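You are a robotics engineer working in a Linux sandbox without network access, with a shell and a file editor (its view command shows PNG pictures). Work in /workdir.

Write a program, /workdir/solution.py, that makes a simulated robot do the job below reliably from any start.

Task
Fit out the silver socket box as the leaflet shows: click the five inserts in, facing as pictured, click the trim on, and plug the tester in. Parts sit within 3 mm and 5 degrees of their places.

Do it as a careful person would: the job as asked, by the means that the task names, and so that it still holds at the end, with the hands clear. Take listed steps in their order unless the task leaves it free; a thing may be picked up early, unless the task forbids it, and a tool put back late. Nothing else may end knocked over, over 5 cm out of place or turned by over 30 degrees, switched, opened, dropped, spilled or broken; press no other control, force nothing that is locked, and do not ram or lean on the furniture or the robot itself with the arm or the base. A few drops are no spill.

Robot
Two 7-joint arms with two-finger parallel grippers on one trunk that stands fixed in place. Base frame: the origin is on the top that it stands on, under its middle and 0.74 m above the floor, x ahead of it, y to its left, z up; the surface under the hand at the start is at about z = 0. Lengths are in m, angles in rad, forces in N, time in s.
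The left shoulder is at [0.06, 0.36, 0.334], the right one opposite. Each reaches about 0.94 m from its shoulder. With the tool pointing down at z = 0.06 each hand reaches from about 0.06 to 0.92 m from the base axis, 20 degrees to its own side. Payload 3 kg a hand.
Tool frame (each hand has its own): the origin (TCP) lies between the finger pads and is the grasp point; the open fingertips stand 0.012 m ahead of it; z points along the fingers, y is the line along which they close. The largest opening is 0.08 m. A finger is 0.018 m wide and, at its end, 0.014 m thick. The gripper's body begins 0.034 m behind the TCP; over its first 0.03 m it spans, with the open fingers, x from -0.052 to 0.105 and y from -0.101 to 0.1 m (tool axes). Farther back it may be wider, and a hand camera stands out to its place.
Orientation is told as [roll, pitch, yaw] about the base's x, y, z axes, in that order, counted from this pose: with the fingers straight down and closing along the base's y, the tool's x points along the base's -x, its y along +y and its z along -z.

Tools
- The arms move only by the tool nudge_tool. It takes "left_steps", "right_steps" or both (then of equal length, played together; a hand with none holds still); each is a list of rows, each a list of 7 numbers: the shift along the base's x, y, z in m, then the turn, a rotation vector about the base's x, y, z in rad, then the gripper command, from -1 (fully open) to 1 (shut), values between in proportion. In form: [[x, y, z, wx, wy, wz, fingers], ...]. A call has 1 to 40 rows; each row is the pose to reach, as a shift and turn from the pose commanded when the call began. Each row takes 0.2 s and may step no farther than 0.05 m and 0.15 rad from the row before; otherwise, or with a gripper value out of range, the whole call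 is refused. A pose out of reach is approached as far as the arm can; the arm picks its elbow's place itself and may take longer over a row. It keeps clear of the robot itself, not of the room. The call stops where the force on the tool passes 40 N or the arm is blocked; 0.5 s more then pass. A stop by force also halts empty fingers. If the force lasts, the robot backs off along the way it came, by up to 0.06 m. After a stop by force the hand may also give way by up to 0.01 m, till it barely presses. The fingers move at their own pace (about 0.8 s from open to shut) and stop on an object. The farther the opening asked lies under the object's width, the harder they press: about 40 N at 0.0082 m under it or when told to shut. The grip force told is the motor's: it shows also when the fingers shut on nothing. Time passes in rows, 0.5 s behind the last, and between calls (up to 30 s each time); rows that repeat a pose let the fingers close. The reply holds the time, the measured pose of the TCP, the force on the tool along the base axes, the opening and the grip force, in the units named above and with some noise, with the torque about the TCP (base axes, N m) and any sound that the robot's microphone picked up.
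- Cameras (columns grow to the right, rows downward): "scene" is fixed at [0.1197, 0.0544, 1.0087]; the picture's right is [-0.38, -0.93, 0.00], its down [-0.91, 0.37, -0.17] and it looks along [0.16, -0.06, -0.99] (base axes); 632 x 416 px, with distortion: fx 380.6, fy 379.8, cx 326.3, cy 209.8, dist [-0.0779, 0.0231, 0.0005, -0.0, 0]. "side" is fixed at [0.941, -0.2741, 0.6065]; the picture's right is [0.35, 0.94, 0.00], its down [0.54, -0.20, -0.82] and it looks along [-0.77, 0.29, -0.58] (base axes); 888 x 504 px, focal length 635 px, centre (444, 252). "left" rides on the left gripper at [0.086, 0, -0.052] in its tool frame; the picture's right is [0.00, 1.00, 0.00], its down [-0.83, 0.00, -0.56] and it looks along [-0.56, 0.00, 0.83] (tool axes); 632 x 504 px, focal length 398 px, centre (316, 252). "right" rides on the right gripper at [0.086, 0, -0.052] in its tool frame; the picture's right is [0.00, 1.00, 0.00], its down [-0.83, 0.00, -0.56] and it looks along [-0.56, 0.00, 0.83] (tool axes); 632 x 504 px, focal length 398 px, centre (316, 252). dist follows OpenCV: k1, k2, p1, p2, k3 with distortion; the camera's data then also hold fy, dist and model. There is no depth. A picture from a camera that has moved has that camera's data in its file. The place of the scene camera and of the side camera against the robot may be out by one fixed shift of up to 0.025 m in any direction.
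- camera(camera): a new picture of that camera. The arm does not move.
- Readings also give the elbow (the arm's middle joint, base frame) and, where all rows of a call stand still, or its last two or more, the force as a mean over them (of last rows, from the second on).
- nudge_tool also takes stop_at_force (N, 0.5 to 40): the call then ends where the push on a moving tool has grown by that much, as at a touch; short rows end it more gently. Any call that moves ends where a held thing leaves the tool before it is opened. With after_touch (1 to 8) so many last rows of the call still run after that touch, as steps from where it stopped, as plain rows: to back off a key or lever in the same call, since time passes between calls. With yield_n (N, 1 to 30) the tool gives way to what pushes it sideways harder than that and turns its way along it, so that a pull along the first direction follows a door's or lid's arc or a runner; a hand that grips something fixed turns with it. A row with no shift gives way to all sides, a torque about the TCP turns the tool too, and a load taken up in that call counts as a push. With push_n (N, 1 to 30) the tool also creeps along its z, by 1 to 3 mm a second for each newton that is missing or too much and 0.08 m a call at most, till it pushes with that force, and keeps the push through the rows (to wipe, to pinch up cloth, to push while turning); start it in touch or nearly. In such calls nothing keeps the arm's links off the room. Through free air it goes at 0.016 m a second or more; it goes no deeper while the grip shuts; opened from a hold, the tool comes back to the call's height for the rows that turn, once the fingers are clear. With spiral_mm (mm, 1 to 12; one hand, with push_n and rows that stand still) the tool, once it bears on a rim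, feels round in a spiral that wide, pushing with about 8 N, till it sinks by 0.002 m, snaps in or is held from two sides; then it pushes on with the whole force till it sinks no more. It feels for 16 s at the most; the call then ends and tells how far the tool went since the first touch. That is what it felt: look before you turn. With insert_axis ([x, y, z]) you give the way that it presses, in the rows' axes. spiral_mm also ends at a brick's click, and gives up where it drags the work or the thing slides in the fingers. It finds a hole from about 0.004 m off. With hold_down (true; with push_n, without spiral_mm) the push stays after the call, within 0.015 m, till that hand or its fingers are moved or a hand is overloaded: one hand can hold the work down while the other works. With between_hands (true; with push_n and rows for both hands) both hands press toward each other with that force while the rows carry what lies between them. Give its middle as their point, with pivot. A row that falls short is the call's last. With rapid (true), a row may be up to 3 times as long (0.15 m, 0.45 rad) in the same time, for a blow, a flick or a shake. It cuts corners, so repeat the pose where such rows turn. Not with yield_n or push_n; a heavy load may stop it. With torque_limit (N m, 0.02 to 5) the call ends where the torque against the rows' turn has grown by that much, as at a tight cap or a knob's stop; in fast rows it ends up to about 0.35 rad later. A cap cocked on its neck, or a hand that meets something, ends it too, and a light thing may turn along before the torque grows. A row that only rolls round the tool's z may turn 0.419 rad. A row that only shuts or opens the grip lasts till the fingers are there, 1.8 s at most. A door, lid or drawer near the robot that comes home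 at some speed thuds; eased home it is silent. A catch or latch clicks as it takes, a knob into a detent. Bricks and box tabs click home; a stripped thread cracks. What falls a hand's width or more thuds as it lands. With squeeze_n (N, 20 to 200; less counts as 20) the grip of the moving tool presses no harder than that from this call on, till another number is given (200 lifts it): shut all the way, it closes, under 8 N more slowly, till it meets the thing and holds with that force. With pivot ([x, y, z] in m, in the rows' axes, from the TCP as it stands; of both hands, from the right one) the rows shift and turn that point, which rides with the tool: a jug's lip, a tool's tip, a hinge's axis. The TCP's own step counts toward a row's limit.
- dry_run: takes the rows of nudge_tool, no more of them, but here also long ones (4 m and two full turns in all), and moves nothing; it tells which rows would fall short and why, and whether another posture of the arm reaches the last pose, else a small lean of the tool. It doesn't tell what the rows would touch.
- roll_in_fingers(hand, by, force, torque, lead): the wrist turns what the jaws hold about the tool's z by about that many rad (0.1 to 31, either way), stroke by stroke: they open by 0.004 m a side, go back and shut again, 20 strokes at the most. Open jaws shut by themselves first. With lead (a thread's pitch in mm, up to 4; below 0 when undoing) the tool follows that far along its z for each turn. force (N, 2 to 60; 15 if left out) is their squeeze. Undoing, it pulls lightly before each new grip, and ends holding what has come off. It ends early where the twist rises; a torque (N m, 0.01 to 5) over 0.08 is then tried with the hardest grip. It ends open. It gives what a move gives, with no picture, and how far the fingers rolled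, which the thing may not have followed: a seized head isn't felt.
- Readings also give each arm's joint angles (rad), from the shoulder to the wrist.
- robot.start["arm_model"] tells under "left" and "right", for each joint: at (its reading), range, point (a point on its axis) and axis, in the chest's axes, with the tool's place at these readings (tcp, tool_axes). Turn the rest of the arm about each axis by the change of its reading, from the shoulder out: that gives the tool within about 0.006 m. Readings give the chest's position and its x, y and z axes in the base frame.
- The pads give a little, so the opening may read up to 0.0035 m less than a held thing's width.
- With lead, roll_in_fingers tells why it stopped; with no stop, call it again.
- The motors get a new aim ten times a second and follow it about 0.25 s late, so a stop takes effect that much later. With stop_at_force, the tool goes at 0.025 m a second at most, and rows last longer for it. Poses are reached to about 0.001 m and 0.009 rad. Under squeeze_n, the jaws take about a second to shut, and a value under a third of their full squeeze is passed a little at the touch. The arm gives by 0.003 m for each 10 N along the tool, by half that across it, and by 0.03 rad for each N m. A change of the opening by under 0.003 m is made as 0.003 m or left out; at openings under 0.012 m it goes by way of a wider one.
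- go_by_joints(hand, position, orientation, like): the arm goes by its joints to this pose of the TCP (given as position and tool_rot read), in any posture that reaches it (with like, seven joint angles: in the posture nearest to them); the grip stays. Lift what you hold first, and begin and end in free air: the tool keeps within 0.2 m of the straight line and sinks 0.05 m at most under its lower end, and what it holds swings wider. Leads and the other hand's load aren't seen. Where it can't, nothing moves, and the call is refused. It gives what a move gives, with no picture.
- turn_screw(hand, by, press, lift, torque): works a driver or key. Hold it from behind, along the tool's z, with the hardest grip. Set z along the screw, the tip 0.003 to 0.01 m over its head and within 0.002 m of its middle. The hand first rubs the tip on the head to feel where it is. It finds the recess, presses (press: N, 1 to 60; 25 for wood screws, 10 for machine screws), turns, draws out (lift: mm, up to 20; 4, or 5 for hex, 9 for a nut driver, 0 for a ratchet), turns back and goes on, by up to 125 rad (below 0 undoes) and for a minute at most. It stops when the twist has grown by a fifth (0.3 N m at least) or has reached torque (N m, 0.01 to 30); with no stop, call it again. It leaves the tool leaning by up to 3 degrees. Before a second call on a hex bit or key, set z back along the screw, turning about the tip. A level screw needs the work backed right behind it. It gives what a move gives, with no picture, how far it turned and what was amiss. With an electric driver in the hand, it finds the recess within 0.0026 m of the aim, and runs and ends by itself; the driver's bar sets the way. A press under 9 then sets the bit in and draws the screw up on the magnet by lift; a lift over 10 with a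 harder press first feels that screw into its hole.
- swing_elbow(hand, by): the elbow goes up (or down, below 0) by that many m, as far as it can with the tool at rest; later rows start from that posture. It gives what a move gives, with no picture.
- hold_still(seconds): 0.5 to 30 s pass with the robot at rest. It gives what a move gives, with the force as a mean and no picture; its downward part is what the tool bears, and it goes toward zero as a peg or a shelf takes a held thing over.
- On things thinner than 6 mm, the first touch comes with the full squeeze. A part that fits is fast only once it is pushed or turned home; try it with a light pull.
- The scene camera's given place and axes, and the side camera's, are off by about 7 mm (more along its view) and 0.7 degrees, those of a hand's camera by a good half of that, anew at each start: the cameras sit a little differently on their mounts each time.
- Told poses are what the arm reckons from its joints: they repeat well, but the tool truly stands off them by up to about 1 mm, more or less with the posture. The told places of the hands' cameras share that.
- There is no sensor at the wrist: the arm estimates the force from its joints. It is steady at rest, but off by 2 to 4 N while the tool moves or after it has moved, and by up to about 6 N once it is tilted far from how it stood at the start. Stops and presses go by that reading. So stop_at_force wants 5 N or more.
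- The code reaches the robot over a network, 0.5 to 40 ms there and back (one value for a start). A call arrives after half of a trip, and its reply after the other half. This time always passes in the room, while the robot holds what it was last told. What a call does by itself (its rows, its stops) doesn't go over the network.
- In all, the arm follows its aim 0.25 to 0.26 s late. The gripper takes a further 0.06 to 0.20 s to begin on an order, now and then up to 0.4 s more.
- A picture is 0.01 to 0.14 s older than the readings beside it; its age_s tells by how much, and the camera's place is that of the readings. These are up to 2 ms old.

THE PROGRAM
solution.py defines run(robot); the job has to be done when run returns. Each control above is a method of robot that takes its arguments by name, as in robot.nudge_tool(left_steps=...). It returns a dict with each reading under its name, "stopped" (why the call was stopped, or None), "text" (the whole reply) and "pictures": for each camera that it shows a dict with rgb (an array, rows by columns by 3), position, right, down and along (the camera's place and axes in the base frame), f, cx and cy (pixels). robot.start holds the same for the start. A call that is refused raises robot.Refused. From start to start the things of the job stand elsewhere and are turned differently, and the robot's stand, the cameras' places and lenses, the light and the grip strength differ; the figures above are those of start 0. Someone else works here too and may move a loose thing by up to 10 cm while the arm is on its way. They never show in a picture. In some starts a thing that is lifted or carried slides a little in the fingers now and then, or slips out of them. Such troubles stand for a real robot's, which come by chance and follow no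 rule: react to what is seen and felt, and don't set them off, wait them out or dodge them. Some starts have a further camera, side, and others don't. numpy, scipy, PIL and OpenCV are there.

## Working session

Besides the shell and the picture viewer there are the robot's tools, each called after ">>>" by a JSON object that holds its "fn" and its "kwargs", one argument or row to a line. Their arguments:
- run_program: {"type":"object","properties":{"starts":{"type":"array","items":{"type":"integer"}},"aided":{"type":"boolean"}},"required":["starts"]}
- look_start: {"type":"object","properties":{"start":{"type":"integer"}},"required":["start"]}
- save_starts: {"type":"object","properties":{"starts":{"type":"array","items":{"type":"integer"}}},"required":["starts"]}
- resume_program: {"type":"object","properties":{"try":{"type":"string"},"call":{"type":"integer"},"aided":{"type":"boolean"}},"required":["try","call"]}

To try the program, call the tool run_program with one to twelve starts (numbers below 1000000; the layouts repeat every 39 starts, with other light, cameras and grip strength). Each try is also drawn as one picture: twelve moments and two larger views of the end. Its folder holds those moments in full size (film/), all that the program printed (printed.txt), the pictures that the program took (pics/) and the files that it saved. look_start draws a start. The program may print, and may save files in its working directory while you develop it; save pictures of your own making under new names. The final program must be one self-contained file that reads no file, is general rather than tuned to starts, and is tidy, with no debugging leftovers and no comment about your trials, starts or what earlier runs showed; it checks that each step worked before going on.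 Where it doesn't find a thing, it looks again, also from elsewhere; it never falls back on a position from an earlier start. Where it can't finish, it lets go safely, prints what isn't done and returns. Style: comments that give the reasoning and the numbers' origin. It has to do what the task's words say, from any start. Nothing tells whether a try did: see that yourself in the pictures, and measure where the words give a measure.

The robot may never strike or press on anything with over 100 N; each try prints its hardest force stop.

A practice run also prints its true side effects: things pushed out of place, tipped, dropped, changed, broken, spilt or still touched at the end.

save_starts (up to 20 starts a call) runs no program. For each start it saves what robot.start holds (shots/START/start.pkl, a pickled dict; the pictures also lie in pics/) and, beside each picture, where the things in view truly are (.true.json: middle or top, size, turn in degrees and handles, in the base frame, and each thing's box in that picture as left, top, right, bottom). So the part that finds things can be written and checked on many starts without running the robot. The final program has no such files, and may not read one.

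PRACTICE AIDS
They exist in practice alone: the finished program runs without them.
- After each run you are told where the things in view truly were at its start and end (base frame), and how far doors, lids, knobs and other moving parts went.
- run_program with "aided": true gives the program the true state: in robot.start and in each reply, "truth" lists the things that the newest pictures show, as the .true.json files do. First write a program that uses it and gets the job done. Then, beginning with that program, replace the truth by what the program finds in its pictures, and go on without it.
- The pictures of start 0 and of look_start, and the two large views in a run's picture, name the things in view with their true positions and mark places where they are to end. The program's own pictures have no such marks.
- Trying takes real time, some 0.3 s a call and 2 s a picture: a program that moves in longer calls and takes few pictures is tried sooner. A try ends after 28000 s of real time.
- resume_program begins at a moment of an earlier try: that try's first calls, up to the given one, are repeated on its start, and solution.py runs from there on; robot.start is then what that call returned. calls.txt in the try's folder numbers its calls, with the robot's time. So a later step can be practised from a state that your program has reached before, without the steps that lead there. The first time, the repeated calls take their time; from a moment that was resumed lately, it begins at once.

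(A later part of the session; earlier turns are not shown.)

```bash
cd /workdir; cat dev/parts/d_arm* dev/parts/e_plan*
```

```text
# -------------------------------------------------------------------------------------- arms

def balls(points, radius):
    points = np.reshape(points, (-1, 3))
    return np.c_[points, np.full(len(points), radius)]


# The gripper's body (0.2 m across, from 0.034 m behind the TCP) and its camera, as spheres.
PALM = np.vstack([
    balls(grid([-8, 8], np.linspace(-90, 90, 11), [-48]), 15),
    balls(grid([0], np.linspace(-76, 76, 7), [-70, -92]), 30),
    balls(grid([50, 74, 96], [-12, 12], [-52, -78]), 19)]) * MM


def finger_balls(gap):
    """Fingers are 18 mm wide, end 12 mm past the TCP 14 mm thick, and flare toward the palm."""
    one = np.vstack([balls(grid([-5.5, 0, 5.5], [3.5, 10.5], [8.5, 2, -4.5]), 4),
                     balls(grid([-5, 5], [13], [-13]), 6.5),
                     balls(grid([-5, 5], [19], [-23, -31]), 7)]) * MM
    one[:, 1] += gap / 2
    return np.vstack([one, one * [1, -1, 1, 1]])


def hand_balls(gap):
    return np.vstack([PALM, finger_balls(gap)])


def clearance(solids, poses, spheres):
    """Least distance to the solids of spheres that ride on each of the poses."""
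    return (solids.distance(transform(poses, spheres[:, :3])) - spheres[:, 3]).min(-1)


class Arm:
    """Kinematics and bulk of one arm. Methods take stacks of postures (n x 7)."""

    def __init__(self, model, chest):
        self.zero = np.array(model["at"])
        self.low, self.high = np.array(model["range"]).T
        self.points = transform(chest, np.array(model["point"]))
        self.axes = unit(np.array(model["axis"]) @ chest[:3, :3].T)
        self.tool = chest @ pose_at(model["tcp"],
                                    turn(turn_vector(np.array(model["tool_axes"]).T)))
        self.twists = np.zeros((7, 4, 4))
        self.twists[:, :3, :3] = np.cross(np.eye(3), self.axes[:, None])
        self.twists[:, :3, 3] = np.cross(self.points, self.axes)
        self.shoulder = shoulder = self.points[1]
        upper, elbow, wrist, flange = self.points[[2, 3, 4, 6]]
        # The links of this kind of arm are tubes of about 0.06 m radius; the forearm runs out
        # into a thinner bar 0.08 m to one side of the wrist.
        forearm = self.axes[4] * np.sign(self.axes[4] @ (wrist - elbow))
        back, aside = -self.tool[:3, 2], self.axes[5]
        parts = [
            (0, 0.065, [shoulder + s * self.axes[1] for s in (-0.065, 0, 0.065)]),
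            (0, 0.065, [shoulder - s * Z for s in (0.07, 0.13, 0.19, 0.25)]),
            (1, 0.065, [shoulder + s * (upper - shoulder) for s in (0.3, 0.5, 0.7, 0.9)]),
            (2, 0.062, [elbow + s * self.axes[3] for s in (-0.055, 0, 0.055)]),
            (4, 0.06, [wrist - s * forearm for s in (0.32, 0.26, 0.2)]),
            (4, 0.036, [wrist - s * forearm + 0.075 * aside for s in (0.16, 0.11, 0.06)]),
            (4, 0.05, [wrist + s * aside for s in (0, 0.04, 0.08)]),
            (5, 0.048, [flange + s * back for s in (0.03, 0.07, 0.11, 0.15)])]
        self.link = np.array([link for link, _, points in parts for _ in points])
        self.spheres = np.vstack([balls(points, radius) for _, radius, points in parts])

    def frames(self, q):
        angle = (q - self.zero)[..., None, None]
        frames = (np.eye(4) + np.sin(angle) * self.twists
                  + (1 - np.cos(angle)) * (self.twists @ self.twists))
        for j in range(1, 7):
            frames[..., j, :, :] = frames[..., j - 1, :, :] @ frames[..., j, :, :]
        return frames

    def pose(self, q):
        return self.frames(q)[..., 6, :, :] @ self.tool

    def centres(self, q):
        frames = self.frames(q)[..., self.link, :, :]
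        return transform(frames, self.spheres[:, None, :3])[..., 0, :]

    def room(self, q):
        """The angle left to the nearest joint stop."""
        return np.minimum(q - self.low, self.high - q).min(-1)

    def _linearise(self, q, goals):
        frames = self.frames(q)
        tool = frames[:, 6] @ self.tool
        axes = (frames[..., :3, :3] @ self.axes[..., None])[..., 0]
        levers = tool[:, None, :3, 3] - transform(frames, self.points[:, None])[..., 0, :]
        columns = np.concatenate([np.cross(axes, levers), axes], -1)
        jacobian = columns.swapaxes(1, 2)
        error = np.c_[goals[:, :3, 3] - tool[:, :3, 3],
                      turn_vector(goals[:, :3, :3] @ tool[:, :3, :3].swapaxes(1, 2))]
        return jacobian, columns @ np.linalg.inv(jacobian @ columns + 1e-4 * np.eye(6)), error

    def solve(self, seeds, goals):
        """Postures for the goals, eased off the joint stops, and which of them get there."""
        q = seeds.copy()
        for round_ in range(36):
            jacobian, solver, error = self._linearise(q, goals)
            ease = (np.clip(q, self.low + 0.3, self.high - 0.3) - q)[..., None] * (round_ < 30)
            step = (ease + solver @ (error[..., None] - jacobian @ ease))[..., 0]
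            step /= np.maximum(1, np.abs(step).max(1, keepdims=True) / 0.4)
            q = np.clip(q + step, self.low, self.high)
        return q, np.abs(error).max(1) < MM

    def follow(self, q, paths):
        """Postures along tool paths (n x k poses), and which paths can be followed.

        Like nudge_tool, it moves the joints by as little as it can."""
        postures, good = [], np.ones(len(q), bool)
        for goals in paths.swapaxes(0, 1):
            before = q
            for _ in range(2):
                _, solver, error = self._linearise(q, goals)
                q = q + np.clip((solver @ error[..., None])[..., 0], -0.5, 0.5)
            good &= ((np.abs(error).max(1) < 0.03) & (np.abs(q - before).max(1) < 0.45)
                     & (self.room(q) > 0.02))
            postures.append(q)
        return np.stack(postures, 1), good


def looking(target, distance, yaw=0.0, slant=0.0):
    """The tool pose whose camera looks at the target, slant away from straight down."""
    axes = turn(yaw * Z) @ turn((np.arccos(CAMERA_ALONG[2]) - slant) * Y) @ DOWN
    return pose_at(target - axes @ (CAMERA_AT + distance * CAMERA_ALONG), axes)


# ---------------------------------------------------------------------------------- planning

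Grip = namedtuple("Grip", "hold width opening cost")    # hold: the tool's pose in the part's axes
Goal = namedtuple("Goal", "pose slack cost")            # slack: how far above it one may let go
Plan = namedtuple("Plan", "hand grip goal posture")     # posture: the arm's, standing off the part
STAND_OFF = 0.075       # the camera's axis crosses the fingers' this far ahead of the TCP
CARRY_FLOOR = 0.068     # carried things pass 18 mm over the fitted box, and no higher than that
ROUTE_STEPS = 30
PARK = np.array([0, -0.8, 0, 2.5, 0, 1.44, 0])          # folded, the hand high over its own side
# Postures to start solving from: elbow up, leaning and lying to either side, wrist either way.
SEEDS = np.array([[*arm, roll] for roll in (-2, 0.5) for arm in (
    (0.7, 0, 0, 2.4, 0, 0.8), (0.2, 0.2, 0.6, 2.4, 0, 0.8), (0.2, -0.5, 0.9, 2.7, 0.8, 0.7),
    (-0.2, -1.3, 1.6, 2.7, 1.5, 1.3), (1.4, -0.5, -0.9, 2.7, -0.8, 0.7),
    (1.8, -1.3, -1.6, 2.7, -1.5, 1.3), (0.6, 0.7, 1.0, 2.0, -0.7, 1.0))])


class Bench:
    """Where things are, and the room that they take."""

    def __init__(self, shoulders):
        self.poses, self.leaflet, self.rest = {}, None, None
        base = np.eye(4)
        # The robot's own trunk: the camera pole with its round foot and plate, and the arms' feet.
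        self.trunk = [(pose_at(axes=turn(a * DEG * Z)), (-0.043, -0.018, 0), (0.043, 0.018, 0.09))
                      for a in (0, 45, 90, 135)]
        self.trunk += [(base, (-0.075, -0.029, 0.085), (0.075, 0.029, 0.122)),
                       (base, (-0.017, -0.017, 0), (0.017, 0.017, 1))]
        for shoulder in shoulders:
            foot = pose_at(shoulder * [1, 1, 0])
            self.trunk += [(foot, (-0.155, -0.1, 0), (0.03, 0.1, 0.025)),
                           (foot, (-0.13, -0.065, 0), (0.07, 0.065, 0.14)),
                           (foot, (-0.055, -0.055, 0), (0.055, 0.055, 0.2))]

    def things(self, *without):
        """Cuboids for all that stands on the bench."""
        cuboids = list(self.trunk)
        for name, pose in self.poses.items():
            if name not in without:
                cuboids += SHAPES[name].placed(pose)
        if self.leaflet is not None:
            cuboids += [(self.leaflet @ pose_at(axes=LEAN), (-0.21, 0, -0.03), (0.21, 0.3, 0)),
                        (self.leaflet, (-0.15, 0.1, 0), (0.15, 0.195, 0.18))]
        if self.rest is not None:
            cuboids += [(self.rest, (x - 0.003, -0.036, 0), (x + 0.003, 0.036, 0.012))
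                        for x in (-0.078, 0.078)]
            cuboids += [(self.rest, (-0.078, -0.008, 0), (0.078, 0.008, 0.005))]
        return cuboids

    def solids(self, *without):
        """The things, the bench top, and the bench's back board and the wall at its left end."""
        x, y = self.poses["box"][:2, 3] if "box" in self.poses else (0.3, 0)
        room = [((-2, -2, -1), (2, 2, 0)), ((x + 0.5, -2, 0), (2, 2, 0.3)),
                ((-2, y + 0.68, 0), (2, 2, 2))]
        return Solids(self.things(*without) + [(np.eye(4), *corners) for corners in room])

    def seat(self, name):
        """Where the leaflet wants a part."""
        if name == "trim":
            place = (0, 0, 4)
        elif name == "tester":
            place = (BAYS[INSERTS.index("white insert")], 0, 8 + 17.5)
        else:
            place = (BAYS[INSERTS.index(name)], 0, -11)
        return self.poses["box"] @ pose_at(np.multiply(place, MM))

    def free_places(self, name, count=4):
        """Roomy spots of the bench near the part and in easy reach."""
        places = grid(np.arange(0.15, 0.5, 0.02), np.arange(-0.44, 0.45, 0.02), [0.01])
        room = Solids(self.things(name)).distance(places)
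        from_shoulder = np.hypot(places[:, 0] - 0.06, np.abs(places[:, 1]) - 0.36)
        merit = (np.minimum(room, 0.12) + np.minimum(from_shoulder - 0.32, 0)
                 - 0.1 * np.linalg.norm(places - self.poses[name][:3, 3], axis=1))
        chosen = []
        for k in np.argsort(-merit):
            if room[k] > 0.055 and all(np.linalg.norm(places[k] - p) > 0.12 for p in chosen):
                chosen.append(places[k])
        return chosen[:count]


def grips(name, pose):
    """Ways to take a part that lies in this pose."""
    # Each pinch: the pads' middle and the closing axis in the part's axes, its width, a cost.
    leans = (0, 15, 30, 45, 55, 65, -15, -30, -45, -55, -65)
    if name == "trim":
        # The fingertips end 2 mm above the frame's underside, as it is flush with the box's
        # sides. Where the leaflet leaves no room across the frame, its middle bars serve.
        high = 7 * np.sign(pose[2, 2])
        pinches = [((0, 0, high), Y, 58, 0), ((0, 0, high), X, 57.6, 2),
                   ((26, 0, high), Y, 58, 1), ((-26, 0, high), Y, 58, 1)]
        leans = (0,)
    elif name == "tester":
        pinches = [((0, 0, 2), X, 40, 0), ((0, 0, 2), Y, 36, 0)]
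    else:
        pinches = [((0, 0, 15), X, 45, 0.3), ((0, 0, 15), Y, 45, 0)]
        if pose[2, 2] < 0.7:
            pinches += [((0, 0, -5), X, 40.5, 0), ((0, 0, -5), Y, 40.5, 0)]
    for (middle, axis, width, cost), sign, lean in itertools.product(pinches, (1, -1), leans):
        up = pose[2, :3]
        if abs(up @ axis) < 0.72:
            along = turn(lean * DEG * axis) @ unit(axis * (up @ axis) - up)
            axes = np.c_[np.cross(sign * axis, along), sign * axis, along]
            # The pads' middle is 3 mm ahead of the TCP.
            hold = backed(pose_at(np.multiply(middle, MM), axes), 3 * MM)
            yield Grip(hold, width * MM, None, cost)


def pushing_grips(name):
    """Upright grips for pushing a part home: the fingertips then end 2 mm over the box."""
    height, width = {"trim": (10, 58), "tester": (10, 36)}.get(name, (25, 45))
    return [Grip(pose_at(height * MM * Z, turn(yaw * Z) @ DOWN), width * MM, (width + 8) * MM, 0)
            for yaw in (0, np.pi)]


def lean_of(tool):
    return np.arccos(np.clip(-tool[..., 2, 2], -1, 1))


def raised(name, tool, hold):
    """The tool moved up or down until the part in it is at carrying height."""
    lowest = transform(tool @ inverse(hold), SHAPES[name].corners())[:, 2].min()
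    return shifted(tool, (CARRY_FLOOR - lowest) * Z)


def lifted(name, tool, hold):
    """Where the tool lifts a part to; one that leans draws back a little as it rises."""
    rise = max(raised(name, tool, hold)[2, 3] - tool[2, 3], 0.01)
    return shifted(tool, rise * (Z - 0.4 * tool[:3, 2] * [1, 1, 0]))


def routes(start, end, count=ROUTE_STEPS):
    """Tool paths with their costs: turning either way round, on the way or in the open middle."""
    change = end[:3, :3] @ start[:3, :3].T
    heading = np.arctan2(change[1, 0] - change[0, 1], change[0, 0] + change[1, 1])
    tip = turn_vector(turn(-heading * Z) @ change)
    a, b = start[:3, 3], end[:3, 3]
    hub = np.array([0.29, np.clip(b[1], -0.05, 0.05), max(a[2], b[2]) + 0.03 * np.linalg.norm(tip)])
    for yaw in (heading, heading - np.copysign(2 * np.pi, heading)):
        for extra, stops in enumerate(([[*a, 0], [*b, 1]], [[*a, 0], [*hub, 0.5], [*b, 1]],
                                       [[*a, 0], [*hub, 0], [*hub, 1], [*b, 1]])):
            stops = np.array(stops)
            # A turn of one radian takes as long as a shift of 0.25 m.
            legs = np.diff(stops, axis=0) * [1, 1, 1, 0.25 * np.hypot(yaw, np.linalg.norm(tip))]
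            way = np.r_[0, np.cumsum(np.linalg.norm(legs, axis=1) + 1e-9)]
            at = np.array([np.interp(np.linspace(0, way[-1], count + 1)[1:], way, column)
                           for column in stops.T]).T
            path = np.tile(np.eye(4), (count, 1, 1))
            path[:, :3, :3] = turn(at[:, 3:] * yaw * Z) @ turn(at[:, 3:] * tip) @ start[:3, :3]
            path[:, :3, 3] = at[:, :3]
            yield way[-1] + 0.05 * extra, path


class Planner:
    """Chooses grips, postures and paths for one arm at a time; the other one is parked."""

    def __init__(self, arms, bench):
        self.arms, self.bench = arms, bench

    def arm_room(self, hand, q, solids):
        """For each posture, the arm's distance from the solids, from itself and from its twin."""
        def body(arm, postures):
            centres = [arm.centres(postures), transform(arm.pose(postures), PALM[::2, :3])]
            return np.concatenate(centres, 1), np.r_[arm.spheres[:, 3], PALM[::2, 3]]

        def apart(a, a_radii, b, b_radii):
            between = np.linalg.norm(a[:, :, None] - b[:, None], axis=-1)
            return (between - a_radii[:, None] - b_radii).min((1, 2))

        arm = self.arms[hand]
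        centres, radii = body(arm, q)
        link = np.r_[arm.link, np.full(len(radii) - len(arm.link), 6)]
        links, outer, inner = (link > 0) & (link < 6), link >= 5, link <= 1
        twin = body(self.arms[HANDS[hand == "left"]], PARK[None])
        return np.min([(solids.distance(centres[:, links]) - radii[links]).min(1),
                       apart(centres[:, outer], radii[outer], centres[:, inner], radii[inner]),
                       apart(centres, radii, *twin) - 0.03], axis=0)

    def strain(self, hand, q):
        """A cost for postures (... x k x 7) that come near a joint stop or lay the elbow low."""
        arm = self.arms[hand]
        return (ramp(arm.room(q).min(-1), 0.25, 0) * 1.5
                + ramp(np.abs(q[..., 1]).max(-1), 0.8, 1.7) * 0.7)

    def postures(self, hand, tools, now):
        """Different postures for each of the tool poses, and the index of the pose for each."""
        seeds = np.vstack([now, SEEDS])
        index = np.repeat(np.arange(len(tools)), len(seeds))
        q, good = self.arms[hand].solve(np.tile(seeds, (len(tools), 1)), np.array(tools)[index])
        good &= self.arms[hand].room(q) > 0.03
        for k in np.flatnonzero(good):
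            same = (index[:k] == index[k]) & good[:k]
            good[k] = not (np.abs(q[:k][same] - q[k]).max(1) < 0.3).any()
        return q[good], index[good]

    def stance(self, hand, tools, gap, now, dip=0.0):
        """The easiest posture for one of the tool poses from which the tool can advance by dip."""
        solids, arm = self.bench.solids(), self.arms[hand]
        tools = [tool for tool in tools if clearance(solids, tool, hand_balls(gap)) > 3 * MM
                 and clearance(solids, backed(tool, -dip), PALM) > 4 * MM]
        q, index = self.postures(hand, tools, now) if tools else ((), ())
        if not len(q):
            return None
        down, good = arm.follow(q, np.array([[backed(tools[k], -dip)] for k in index]))
        good &= np.minimum(self.arm_room(hand, q, solids),
                           self.arm_room(hand, down[:, 0], solids)) > 0.012
        cost = self.strain(hand, down) + 0.3 * np.linalg.norm(q - now, axis=1)
        return q[good][cost[good].argmin()] if good.any() else None

    def joint_path(self, hand, start, end, gap):
        """Postures to pass through with an empty hand, or None."""
        arm, solids, spheres = self.arms[hand], self.bench.solids(), hand_balls(gap)

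        def clear(a, b):
            q = np.linspace(a, b, int(np.abs(b - a).max() / 0.04) + 2)
            room = np.minimum(self.arm_room(hand, q, solids),
                              clearance(solids, arm.pose(q), spheres))
            # 25 mm are wanted, but an end that has less can only be left by degrees.
            ends = [room[k] - 2 * MM + 0.03 * np.abs(q - q[k]).max(1) for k in (0, -1)]
            return room.min() > -3 * MM and (room >= np.minimum(np.minimum(*ends), 0.025)).all()

        def above(q):
            tool = arm.pose(q)
            shift = 0.3 * (np.array([0.3, 0.1 * SIDE[hand], 0.5]) - tool[:3, 3])
            return arm.solve(q[None], shifted(tool, shift)[None])[0][0]

        a, b = above(start), above(end)
        for stops in ([], [b], [a], [a, b]):
            path = [start, *stops, end]
            if all(map(clear, path, path[1:])):
                return path[1:]
        a, b = (a if clear(start, a) else start), (b if clear(b, end) else end)
        chance = np.random.default_rng(0)
        for spread in np.linspace(0, 0.7, 150):
            share = chance.uniform(0.2, 1)
            middle = (1 - share) * (a + b) / 2 + share * PARK + chance.normal(0, spread, 7)
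            if (arm.room(middle) > 0.1 and arm.pose(middle)[2, 3] > 0.15
                    and self.arm_room(hand, middle[None], solids)[0] > 0.025
                    and clearance(solids, arm.pose(middle), spheres) > 0.025
                    and clear(a, middle) and clear(middle, b)):
                return [a, middle, b, end]
        return None

    def route_clear(self, name, grip, path, solids):
        """Whether hand and part pass everything on a carrying path."""
        shape = SHAPES[name]
        part = transform(inverse(grip.hold), np.vstack([shape.corners(), shape.edges["point"][::4]]))
        room = clearance(solids, path, np.vstack([hand_balls(grip.width), balls(part, 0)]))
        return room.min() > max(min(0.01, room[0] - MM, room[-1] - MM), 2 * MM)

    def carry(self, hand, name, grip, start, end, now, sink):
        """Feasible paths for a held part, best first; at the end it has to sink by so much."""
        solids, options = self.bench.solids(name), list(routes(start, end))
        paths = np.array([[*path, shifted(end, -sink * Z)] for _, path in options])
        q, good = self.arms[hand].follow(np.tile(now, (len(paths), 1)), paths)
        for k in np.argsort([cost for cost, _ in options] + self.strain(hand, q)):
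            if (good[k] and self.route_clear(name, grip, options[k][1], solids)
                    and self.arm_room(hand, q[k], solids).min() > 6 * MM):
                yield options[k][1]

    def takeable(self, name, pose, candidates):
        """Those of the grips that have room, each with the opening that leaves most of it."""
        around = self.bench.solids(name)
        beside = Solids(self.bench.things(name))
        itself = Solids(SHAPES[name].placed(pose))
        for grip in candidates:
            tool = pose @ grip.hold
            way = np.array([backed(tool, d) for d in (0, 0.01, 0.02, 0.035, 0.05, STAND_OFF)])
            if (lean_of(tool) > 70 * DEG or clearance(itself, tool, PALM) < MM
                    or clearance(around, way, PALM).min() < 4 * MM
                    or clearance(around, tool, finger_balls(grip.width)) < MM):
                continue
            room, opening = max(
                (min(clearance(beside, way, finger_balls(grip.width + 2 * play)).min(), play),
                 grip.width + 2 * play) for play in MM * np.array([2, 3, 5, 8]))
            if room > MM:
                cost = grip.cost + 2 * ramp(room, 5 * MM, MM) + 2 * lean_of(tool) ** 2
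                yield grip._replace(opening=opening, cost=cost + lean_of(tool))

    def letting_go(self, name, width, tools, slack):
        """For each tool pose, the least rise (up to slack) at which the hand can open, else nan."""
        solids, rises = self.bench.solids(name), np.full(len(tools), np.nan)
        fingers = np.vstack([finger_balls(width), finger_balls(width + 8 * MM)])
        for rise in np.arange(0, slack + 1e-6, 0.5 * MM if slack < 0.008 else 1.5 * MM):
            todo = np.flatnonzero(np.isnan(rises))
            trial = tools[todo]
            trial[:, 2, 3] += rise
            rises[todo[(clearance(solids, trial, fingers) > 0.9 * MM)
                       & (clearance(solids, trial, PALM) > 4 * MM)]] = rise
        return rises

    def pairs(self, name, pose, goals):
        """The pairs of grip and goal for which the hand has room at both ends, best first."""
        found = []
        for grip in self.takeable(name, pose, grips(name, pose)):
            usable = [goal for goal in goals if lean_of(goal.pose @ grip.hold) < 62 * DEG]
            if usable:
                tools = np.array([goal.pose @ grip.hold for goal in usable])
                rises = self.letting_go(name, grip.width, tools, usable[0].slack)
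                found += [(grip.cost + goal.cost + 3 * lean_of(tool) ** 2 + 20 * rise, grip, goal,
                           shifted(tool, rise * Z))
                          for goal, tool, rise in zip(usable, tools, rises) if not np.isnan(rise)]
        return sorted(found, key=lambda pair: pair[0])

    def transfer(self, name, pose, goals, now, barred=()):
        """The best way to bring a part from its pose to one of the goals in one grip, or None."""
        pairs, solids = self.pairs(name, pose, goals), self.bench.solids(name)
        for first in range(0, min(len(pairs), 96), 12):
            options = []
            for hand in HANDS:
                batch = [pair for pair in pairs[first:first + 12] if not any(
                    hand == other and near(pose @ pair[1].hold, tool, 0.01, 8 * DEG)
                    for other, tool in barred)]
                options += self._rehearse(hand, name, pose, batch, now[hand])
            for _, plan, q, route in sorted(options, key=lambda option: option[0])[:200]:
                if (self.route_clear(name, plan.grip, route, solids)
                        and self.arm_room(plan.hand, q, solids).min() > 0.012):
                    return plan
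        return None

    def _rehearse(self, hand, name, pose, pairs, now):
        """Play taking, carrying and setting down through on the arm's model."""
        stand_offs = [backed(pose @ grip.hold, STAND_OFF) for _, grip, _, _ in pairs]
        postures, index = self.postures(hand, stand_offs, now) if pairs else ((), ())
        trials = []
        for k in set(index):
            cost, grip, goal, release = pairs[k]
            take = pose @ grip.hold
            up, over = lifted(name, take, grip.hold), raised(name, release, grip.hold)
            for length, route in routes(up, over):
                path = np.concatenate([line(stand_offs[k], offset(stand_offs[k], take), 3),
                                       line(take, offset(take, up), 3), route,
                                       line(over, offset(over, release), 2),
                                       [backed(release, 0.03), backed(release, 0.06)]])
                trials += [(cost + length + 0.15 * np.linalg.norm(q - now),
                            Plan(hand, grip, goal, q), path, route) for q in postures[index == k]]
        if not trials:
            return []
        costs, plans, paths, ways = zip(*trials)
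        q, good = self.arms[hand].follow(np.array([p.posture for p in plans]), np.array(paths))
        costs = costs + self.strain(hand, q)
        return [(costs[k], plans[k], q[k], ways[k]) for k in np.flatnonzero(good)]

    def seats(self, name):
        """A part may be let go once its seat guides it; the rest of the way it is pressed."""
        slack = {"trim": 3 * MM, "tester": 6 * MM}.get(name, 18 * MM)
        return [Goal(self.bench.seat(name) @ pose_at(axes=turn(k * np.pi * Z)), slack, 0)
                for k in range(1 + SHAPES[name].twofold)]

    def on_bench(self, name, ups):
        shape, things = SHAPES[name], Solids(self.bench.things(name))
        poses = [(shape.resting(place, axes), 0.3 * rank)
                 for rank, place in enumerate(self.bench.free_places(name))
                 for axes in turns_with(ups, 45)]
        return [Goal(pose, 0, cost) for pose, cost in poses
                if things.distance(transform(pose, shape.edges["point"])).min() > 0.015]

    def onward(self, name, pose):
        """Sets of goals that bring a part on: its seat, or else a more nearly upright rest."""
        yield self.seats(name)
        if pose[2, 2] < -0.7:
            yield self.on_bench(name, (Y, -Y) if name == "tester" else (X, -X, Y, -Y))
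        elif pose[2, 2] < 0.9 and name != "tester":
            yield self.on_bench(name, [Z])
        elif pose[2, 2] < 0.9 and "stand" in self.bench.poses:
            yield [Goal(self.bench.poses["stand"] @ pose_at(0.03 * Z, turn(k * np.pi * Z)), 0, 0)
                   for k in range(2)]

    def next_move(self, name, now, barred):
        """The next transfer of a part: onward, or first to where it can be taken better."""
        def advance(pose, bars):
            plans = (self.transfer(name, pose, goals, now, bars) for goals in self.onward(name, pose))
            return next((plan for plan in plans if plan), None)

        pose = self.bench.poses[name]
        plan = advance(pose, barred)
        if plan:
            return plan
        ups = (X, -X, Y, -Y, -Z) if name == "tester" else (X, -X, Y, -Y, -Z, Z)
        goals = self.on_bench(name, [max(ups, key=lambda up: up @ pose[2, :3])])
        for _ in range(12):
            plan = self.transfer(name, pose, goals, now, barred)
            if plan is None or advance(plan.goal.pose, ()):
                break
            goals = [goal for goal in goals if goal is not plan.goal]
        return plan
```

```bash
cd /workdir; cat dev/parts/f_body*
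```

```text
# ------------------------------------------------------------------------------------ motion

OPEN = 0.08
FINGERTIP = 0.012       # how far the fingers reach past the TCP


class Trouble(Exception):
    """A step did not come off."""


class Body:
    """The robot's controls in terms of tool poses, and its newest readings."""

    def __init__(self, robot):
        self.robot, self.reading = robot, robot.start
        self.cameras = {hand: Camera() for hand in HANDS}
        self.asked_gap = {hand: OPEN for hand in HANDS}
        self.clicks = 0

    def tool(self, hand):
        axes = Rotation.from_euler("xyz", self.reading[hand + "_tool_rot"]).as_matrix()
        return pose_at(self.reading[hand + "_position"], axes @ DOWN)

    def joints(self, hand):
        return np.array(self.reading[hand + "_joint angles"])

    def gap(self, hand):
        return self.reading[hand + "_finger_gap"]

    def force(self, hand):
        return np.array(self.reading[hand + "_wrist_force"])

    def picture(self, hand):
        picture = self.robot.camera(camera=hand)["pictures"][hand]
        return View(picture, self.cameras[hand], self.tool(hand), self.gap(hand))

    def _note(self, reply):
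        self.reading = reply
        self.clicks += any(sound in str(reply.get("heard")) for sound in ("snap", "click"))
        return not reply["stopped"]

    def rows(self, hand, steps, **options):
        """Play shifts and turns from the commanded pose; whether they ran to their end."""
        fingers = float(np.clip(1 - 2 * self.asked_gap[hand] / OPEN, -1, 1))
        rows = [[*map(float, step), fingers] for step in steps]
        return self._note(self.robot.nudge_tool(**{hand + "_steps": rows}, **options))

    def move(self, hand, poses, pace=0.03, **options):
        """Go through the poses by at most pace a row; whether the last one was reached."""
        way = [self.tool(hand)]
        for pose in poses:
            step = offset(way[-1], pose)
            count = max(np.linalg.norm(step[:3]) / pace, np.linalg.norm(step[3:]) / 0.13)
            way += list(line(way[-1], step, int(count) + 1))
        while len(way) > 1:
            # A call takes 40 rows, and its turn has to stay under a half turn to be unambiguous.
            steps = list(itertools.takewhile(lambda step: np.linalg.norm(step[3:]) < 2.9,
                                             (offset(way[0], pose) for pose in way[1:41])))
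            if not self.rows(hand, steps, **options):
                return False
            way = way[len(steps):]
        return True

    def settle(self, hand, pose, points):
        """Correct the tool until points that ride on it are over their places for the pose.

        A move ends up to 1 mm and 0.009 rad off. The joints stick and then jump, so each
        correction takes only half of what is left."""
        for _ in range(6):
            miss = transform(pose, points) - transform(self.tool(hand), points)
            if self.reading["stopped"] or np.abs(miss[:, :2]).max() < 0.35 * MM:
                break
            self.rows(hand, [offset(self.tool(hand), pose) * [0.5, 0.5, 0, 0.5, 0.5, 0.5]])

    def lower(self, hand, height, force, pace=1.2 * MM):
        """Go straight down until the height or the force is reached."""
        tool = self.tool(hand)
        return self.move(hand, [shifted(tool, (height - tool[2, 3]) * Z)], pace, stop_at_force=force)

    def withdraw(self, hand, distance):
        """Draw the tool back along its fingers; a jolt just before may stop the first tries."""
        pose = backed(self.tool(hand), distance)
        return any(self.move(hand, [pose], 0.01) for _ in range(4))

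    def set_gap(self, hand, gap):
        if abs(gap - self.asked_gap[hand]) > MM:
            self.asked_gap[hand] = gap
            # The fingers may start up to 0.6 s late: the repeated rows wait for them.
            self.rows(hand, np.zeros((3, 6)))

    def go(self, hand, tool, posture):
        try:
            return self._note(self.robot.go_by_joints(
                hand=hand, position=tool[:3, 3].tolist(), like=posture.tolist(),
                orientation=Rotation.from_matrix(tool[:3, :3] @ DOWN).as_euler("xyz").tolist()))
        except self.robot.Refused:
            return False
```

```bash
cd /workdir; cat dev/parts/g_job*
```

```text
# --------------------------------------------------------------------------------------- job

PARTS = (*INSERTS, "trim", "tester")    # in the leaflet's order
SURE = 0.55             # agreement from which on a fit is believed; clutter stays under 0.45


class Scout:
    """Moves the empty hands about and keeps the bench's map true to what they see."""

    def __init__(self, robot):
        self.body = Body(robot)
        chest = pose_at(robot.start["chest position"], np.array(robot.start["chest axes"]).T)
        self.arms = {hand: Arm(robot.start["arm_model"][hand], chest) for hand in HANDS}
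        self.bench = Bench([arm.shoulder for arm in self.arms.values()])
        self.planner = Planner(self.arms, self.bench)
        self.fitted = []
        self.lost = {}          # things that are not where they were, and where that was

    def fold(self):
        """Leave the start: straight up to 0.15 m over the leaflet's top, then to the sides."""
        for hand in HANDS:
            tool = self.body.tool(hand)
            self.body.move(hand, [shifted(tool, max(0.42 - tool[2, 3], 0) * Z)])
        for hand in HANDS * 2:
            if not self.parked(hand):
                self.body.go(hand, self.arms[hand].pose(PARK), PARK)

    def parked(self, hand):
        return np.abs(self.body.joints(hand) - PARK).max() < 0.15

    def park(self, hand):
        if not self.parked(hand):
            self._follow(hand, PARK)

    def travel(self, hand, posture):
        self.park(HANDS[hand == "left"])
        self._follow(hand, posture)

    def _follow(self, hand, posture):
        body = self.body
        path = self.planner.joint_path(hand, body.joints(hand), posture, body.gap(hand))
        if path is None:
            body.move(hand, [backed(body.tool(hand), 0.03)], 0.005, stop_at_force=8)
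            raise Trouble(f"the {hand} arm has no clear way")
        for start, end in zip([body.joints(hand), *path], path):
            # Short legs leave the robot no choice of another way between the postures.
            legs = int(np.abs(end - start)[:6].max() / 1.2) + 1
            for q in np.linspace(start, end, legs + 1)[1:]:
                if not body.go(hand, self.arms[hand].pose(q), q):
                    raise Trouble(f"the {hand} arm was held up")

    def stand_at(self, tools, hands=HANDS, dip=0.0):
        """Bring one of the hands, for choice one that is already out, to one of the tool poses."""
        for hand in sorted(hands, key=lambda h: (self.parked(h), -SIDE[h] * tools[0][1, 3])):
            posture = self.planner.stance(hand, tools, OPEN, self.body.joints(hand), dip)
            if posture is not None:
                self.travel(hand, posture)
                return hand
        raise Trouble("no arm can stand there")

    def look_at(self, target, distance, yaws, slants, hands=HANDS):
        hand = self.stand_at([looking(target, distance, yaw * DEG, slant * DEG)
                              for yaw in yaws for slant in slants], hands)
        self.body.set_gap(hand, OPEN)
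        return self.body.picture(hand)

    def tour(self, places, distance):
        """Pictures of each place from two sides, as far as the arms get there."""
        for place, yaws in itertools.product(places, ((0, 30, -30), (90, -90, 130, -130))):
            try:
                yield self.look_at(np.r_[place[:2], 0.02], distance, yaws, (0, 15))
            except Trouble:
                continue

    def wider_tour(self):
        return self.tour(grid((0.2, 0.42), (0, 0.2, 0.4, -0.2, -0.4)), 0.42)

    def survey(self):
        """Find everything from above, and true the hand cameras on the empty box."""
        bench, views = self.bench, []
        for hand, side in SIDE.items():
            for target, distance, slant in (((0.28, 0.22 * side, 0), 0.5, 0),
                                            ((0.5, 0.1 * side, 0), 0.55, 22)):
                views.append(self.look_at(np.array(target), distance, [0], [slant], [hand]))
        bench.leaflet = find_leaflet(views[1::2]).pose
        turns = [turn(yaw * DEG * Z) @ FACING for yaw in range(-30, 31, 2)]
        for batch in itertools.chain([views], ([view] for view in self.wider_tour())):
            box = find_long(batch, SHAPES["box"], turns, bench.things())
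            if box.score > SURE:
                break
        else:
            raise Trouble("the socket box is nowhere to be seen")
        bench.poses["box"] = box.pose
        for hand in reversed(HANDS):
            self.true_camera(hand)
        for name in ("trim", "stand", "tester", *sorted(INSERTS, key=lambda n: "black" in n)):
            fit = best_of(find(name, view, bench.things(), False) for view in views)
            if fit.score > SURE:
                bench.poses[name] = fit.pose
            else:
                self.lost[name] = None if fit.score < 0.3 else fit.pose[:3, 3]
        self.seek_lost()
        if "trim" in bench.poses:
            bench.rest = shifted(bench.poses["trim"], -bench.poses["trim"][2, 3] * Z)

    def true_camera(self, hand):
        views, box = [], self.bench.poses["box"]
        for yaws in ((90, 75, 60), (0, 15, -15), (-90, -75, -60)):
            try:
                views.append(self.look_at(box[:3, 3], 0.19, yaws, (30,), [hand]))
            except Trouble:
                continue
        fit = calibrate(views, box) if len(views) > 1 else NOTHING
        if fit.score < SURE:
            raise Trouble(f"the {hand} camera could not be trued on the box")
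        self.bench.poses["box"] = fit.pose

    def lose(self, name, place):
        self.bench.poses.pop(name, None)
        self.lost[name] = place

    def seek_lost(self):
        """Look for each lost thing about where it was, then all over the bench."""
        for name, place in list(self.lost.items()):
            nearby = () if place is None else self.tour([place], 0.3)
            for view in itertools.chain(nearby, self.wider_tour()):
                fit = find(name, view, self.bench.things(), True)
                if fit.score > SURE:
                    self.bench.poses[name] = fit.pose
                    break
            del self.lost[name]

    def glance(self, hand):
        """Check the loose things that the hand sees well against the map."""
        view, bench = self.body.picture(hand), self.bench
        for name, pose in list(bench.poses.items()):
            shape, others = SHAPES[name], bench.things(name)
            if (name in ("box", *self.fitted) or np.linalg.norm(pose[:3, 3] - view.eye) > 0.32
                    or colour_agreement([view], shape, pose, others)[1] < 0.5):
                continue
            fit = refit(view, shape, pose, others)
            if fit.score < SURE:
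                fit = best_of([fit, find(name, view, others, False)])
            if fit.score > SURE:
                bench.poses[name] = fit.pose
            elif fit.score < 0.35:
                self.lose(name, pose[:3, 3])
        return view


class Fitter(Scout):
    """Takes the parts to their seats and presses them home."""

    def fit(self, name):
        """Bring one part home, starting afresh from what is seen whenever a step fails."""
        barred, clicks = [], self.body.clicks
        for _ in range(14):
            try:
                if name not in self.bench.poses:
                    self.lost.setdefault(name, None)
                self.seek_lost()
                if name not in self.bench.poses:
                    break
                if not self.entered(name):
                    self.transfer(name, barred)
                    continue
                self.press(name, clicks)
                self.fitted.append(name)
                return
            except Trouble as trouble:
                print(f"{name}: {trouble}")
        raise Trouble(f"the {name} could not be fitted")

    def entered(self, name, height=None):
        """Whether the part stands in its seat the right way round, at most that much proud."""
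        pose = self.bench.poses[name]
        for goal in self.planner.seats(name):
            step = offset(goal.pose, pose)
            if (np.hypot(*step[:2]) < 3 * MM and np.linalg.norm(step[3:]) < 5 * DEG
                    and step[2] < (height or DEPTH[name] - 1.5 * MM)):
                return True
        return False

    def approach(self, name, barred):
        """Plan a move, stand off the part and make sure that the plan still holds."""
        bench, pose = self.bench, self.bench.poses[name]
        plan = self.planner.next_move(name, {h: self.body.joints(h) for h in HANDS}, barred)
        if plan is None:
            barred.clear()
            self.lose(name, pose[:3, 3])
            raise Trouble("no way to take it")
        barred.append((plan.hand, pose @ plan.grip.hold))
        self.travel(plan.hand, plan.posture)
        barred.pop()
        self.body.set_gap(plan.hand, OPEN)
        view = self.glance(plan.hand)
        if name in bench.poses and agreement([view], SHAPES[name], bench.poses[name],
                                             bench.things(name)) < SURE:
            self.lose(name, pose[:3, 3])
        if self.lost or not near(pose, bench.poses[name], 6 * MM, 6 * DEG):
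            raise Trouble("things do not lie as they did")
        grip = next(self.planner.takeable(name, bench.poses[name], [plan.grip]), None)
        if grip is None:
            raise Trouble("the fingers have less room than it seemed")
        return plan._replace(grip=grip)

    def transfer(self, name, barred):
        """One move of a part in one grip. If it fails on the way, the part goes back."""
        body, plan = self.body, self.approach(name, barred)
        hand, take = plan.hand, self.bench.poses[name] @ plan.grip.hold
        trail = []
        try:
            self.close_on(hand, take, plan.grip)
            grip = self.in_hand(name, hand, plan.grip)[0]
            trail.append(body.tool(hand))
            self.haul(hand, grip, [lifted(name, trail[0], grip.hold)], trail)
            grip = self.in_hand(name, hand, grip)[0]
            over = raised(name, plan.goal.pose @ grip.hold, grip.hold)
            path = next(self.planner.carry(hand, name, grip, body.tool(hand), over, body.joints(hand),
                                           over[2, 3] - self.release_pose(name, grip, plan.goal)[2, 3]),
                        None)
            if path is None:
                raise Trouble("no way to carry it")
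            self.haul(hand, grip, path, trail)
            grip = self.set_down(name, hand, grip, plan.goal)
            self.bench.poses[name] = body.tool(hand) @ inverse(grip.hold)
        except Trouble:
            if self.holds(hand, plan.grip) or not trail:
                barred.append((hand, take))
                body.move(hand, trail[:0:-1], 0.02)
                body.move(hand, trail[:1], 0.003, stop_at_force=8)
            self.lose(name, body.tool(hand)[:3, 3])
            raise
        finally:
            self.let_go(hand, plan.grip)

    def holds(self, hand, grip):
        """The pads give by up to 3.5 mm."""
        return self.body.asked_gap[hand] == 0 and -4 * MM < self.body.gap(hand) - grip.width < 2 * MM

    def close_on(self, hand, take, grip):
        body = self.body
        body.set_gap(hand, grip.opening)
        if not (body.move(hand, [backed(take, 0.035)], 0.005, stop_at_force=10)
                and body.move(hand, [take], 0.003, stop_at_force=8)
                and near(body.tool(hand), take, 2.5 * MM, 2 * DEG)):
            raise Trouble("the fingers did not get round it")
        body.set_gap(hand, 0)
        if not self.holds(hand, grip):
            raise Trouble("the fingers did not close on it")

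    def in_hand(self, name, hand, grip):
        """The grip as a new picture shows it, since parts slide in the fingers; and the picture."""
        if not self.holds(hand, grip):
            raise Trouble("it is not in the fingers")
        view, tool = self.body.picture(hand), self.body.tool(hand)
        fit = find_held(view, SHAPES[name], tool, grip.hold)
        if fit.score < 0.4:
            raise Trouble("it cannot be made out in the fingers")
        return grip._replace(hold=inverse(fit.pose) @ tool), view

    def haul(self, hand, grip, path, trail):
        """Carry along the path, and add to the trail as much of it as was gone."""
        arrived = self.body.move(hand, path, 0.02)
        tool = self.body.tool(hand)
        trail += list(path[:np.argmin([np.linalg.norm(offset(tool, pose)) for pose in path]) + 1])
        if not self.holds(hand, grip):
            raise Trouble("it left the fingers")
        if not arrived or not near(tool, path[-1], 4 * MM, 3 * DEG):
            raise Trouble("the arm did not get there")

    def release_pose(self, name, grip, goal):
        tool = goal.pose @ grip.hold
        rise = self.planner.letting_go(name, grip.width, tool[None], goal.slack)[0]
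        if np.isnan(rise):
            raise Trouble("held like this it cannot be let go")
        return shifted(tool, rise * Z)

    def aimed(self, name, goal, view, part):
        """The seat as it shows in the same picture as the held part, so that errors cancel."""
        bench = self.bench
        mark = {"trim": "faces", "tester": "white insert"}.get(name, "box")
        guess = bench.poses["white insert" if name == "tester" else "box"]
        around = bench.things(name, "box", *(() if name in INSERTS else PARTS))
        seen = refine([view], SHAPES[mark], guess, around + SHAPES[name].placed(part, MM), FIXED).pose
        return goal._replace(pose=seen @ inverse(guess) @ goal.pose)

    def set_down(self, name, hand, grip, goal):
        """Lower the held part to where it can be let go. Gives the grip as last seen."""
        body = self.body
        if not goal.slack:
            grip = self.in_hand(name, hand, grip)[0]
            release = self.release_pose(name, grip, goal)
            body.move(hand, [shifted(release, 0.03 * Z)], 0.005, stop_at_force=8)
            body.move(hand, [release], 0.002, stop_at_force=6)
            if not self.holds(hand, grip) or not near(body.tool(hand), release, 4 * MM, 3 * DEG):
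                raise Trouble("it could not be set down")
            return grip
        for _ in range(3):
            for _ in range(2):
                grip, view = self.in_hand(name, hand, grip)
                seat = self.aimed(name, goal, view, body.tool(hand) @ inverse(grip.hold))
                mouth = shifted(seat.pose @ grip.hold, DEPTH[name] * Z)
                poised = shifted(mouth, 3 * MM * Z)
                if not near(body.tool(hand), poised, 1.5 * MM, DEG):
                    body.move(hand, [poised], 4 * MM, stop_at_force=8)
            body.settle(hand, poised, transform(inverse(grip.hold), LEADING[name]))
            release, inside = self.release_pose(name, grip, seat)[2, 3], mouth[2, 3] - 3.5 * MM
            body.lower(hand, release, 10)
            if self.holds(hand, grip) and body.tool(hand)[2, 3] > inside:
                # It stands on the rim: seats have only about 0.5 mm of play.
                body.rows(hand, np.zeros((2, 6)), push_n=10, spiral_mm=3, insert_axis=[0, 0, -1])
            if not self.holds(hand, grip):
                raise Trouble("it left the fingers")
            if body.tool(hand)[2, 3] < inside:
                return grip
            body.move(hand, [shifted(body.tool(hand), 0.015 * Z)], 0.005)
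        raise Trouble("it does not enter its seat")

    def let_go(self, hand, grip):
        body = self.body
        if body.asked_gap[hand] == 0:
            body.set_gap(hand, min(max(body.gap(hand), grip.width) + 8 * MM, OPEN))
        body.withdraw(hand, 0.06)

    def press(self, name, clicks):
        """Push a part home that has entered its seat, and see that it is.

        It is pushed in the grip: under flat fingertips the arm would hit the stop hard when the
        clips let it in."""
        body, bench, seat = self.body, self.bench, self.bench.seat(name)
        choices = pushing_grips(name)
        above = 0.06 + bench.poses[name][2, 3] - seat[2, 3]
        hand = self.stand_at([backed(seat @ grip.hold, above) for grip in choices], dip=0.07)
        grip = min(choices, key=lambda g: np.linalg.norm(offset(body.tool(hand), seat @ g.hold)))
        body.set_gap(hand, OPEN)
        self.check_seated(name, body.picture(hand), DEPTH[name] - 1.5 * MM)
        # Before it clicks, a part rests at least 1 mm proud.
        take = shifted(seat @ grip.hold, max(bench.poses[name][2, 3] - seat[2, 3], MM) * Z)
        try:
            self.close_on(hand, take, grip)
            # Push fits take up to 25 N, and the reading may be 4 N off.
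            for force in (31, 36):
                self.push(hand, seat @ grip.hold, force)
                if body.clicks > clicks:
                    break
            else:
                self.try_pull(hand)
                self.push(hand, seat @ grip.hold, force)
        finally:
            self.let_go(hand, grip)
        distance = 0.26 if name == "trim" else 0.17
        self.check_seated(name, self.look_at(seat[:3, 3], distance, range(0, 360, 45), [30]), 2 * MM)
        bench.poses[name] = seat

    def push(self, hand, home, force):
        """Bear down slowly up to the force; the arm gives by 3 to 4 mm for each 10 N."""
        tool = self.body.tool(hand)
        aim = shifted(tool, (home[2, 3] - tool[2, 3] - force * 0.45 * MM) * Z)
        if self.body.move(hand, [aim], 0.5 * MM, stop_at_force=force):
            self.body.rows(hand, [offset(aim, self.body.tool(hand)) * [0, 0, 1, 0, 0, 0]])

    def try_pull(self, hand):
        """A part that is fast holds the hand back, with 7 N at the most."""
        height = self.body.tool(hand)[2, 3]
        self.body.rows(hand, np.outer((0.7, 1.4, 2), np.r_[MM * Z, 0, 0, 0]))
        if self.body.tool(hand)[2, 3] > height + 0.7 * MM:
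            raise Trouble("it has not clicked in")

    def check_seated(self, name, view, height):
        bench = self.bench
        fit = best_of(refit(view, SHAPES[name], guess, bench.things(name))
                      for guess in (bench.seat(name), bench.poses[name]))
        bench.poses[name] = fit.pose
        if fit.score < 0.4 or not self.entered(name, height):
            self.lose(name, fit.pose[:3, 3])
            raise Trouble("it does not sit in its place")


def run(robot):
    fitter = Fitter(robot)
    try:
        fitter.fold()
        fitter.survey()
        for name in PARTS:
            fitter.fit(name)
    except Trouble as trouble:
        print(f"Stopped: {trouble}.")
    for hand in HANDS:
        try:
            fitter.park(hand)
        except Trouble as trouble:
            print(f"Not parked: {trouble}.")
    missing = [name for name in PARTS if name not in fitter.fitted]
    print("Not fitted: " + ", ".join(missing) if missing else "All parts are fitted.")
```

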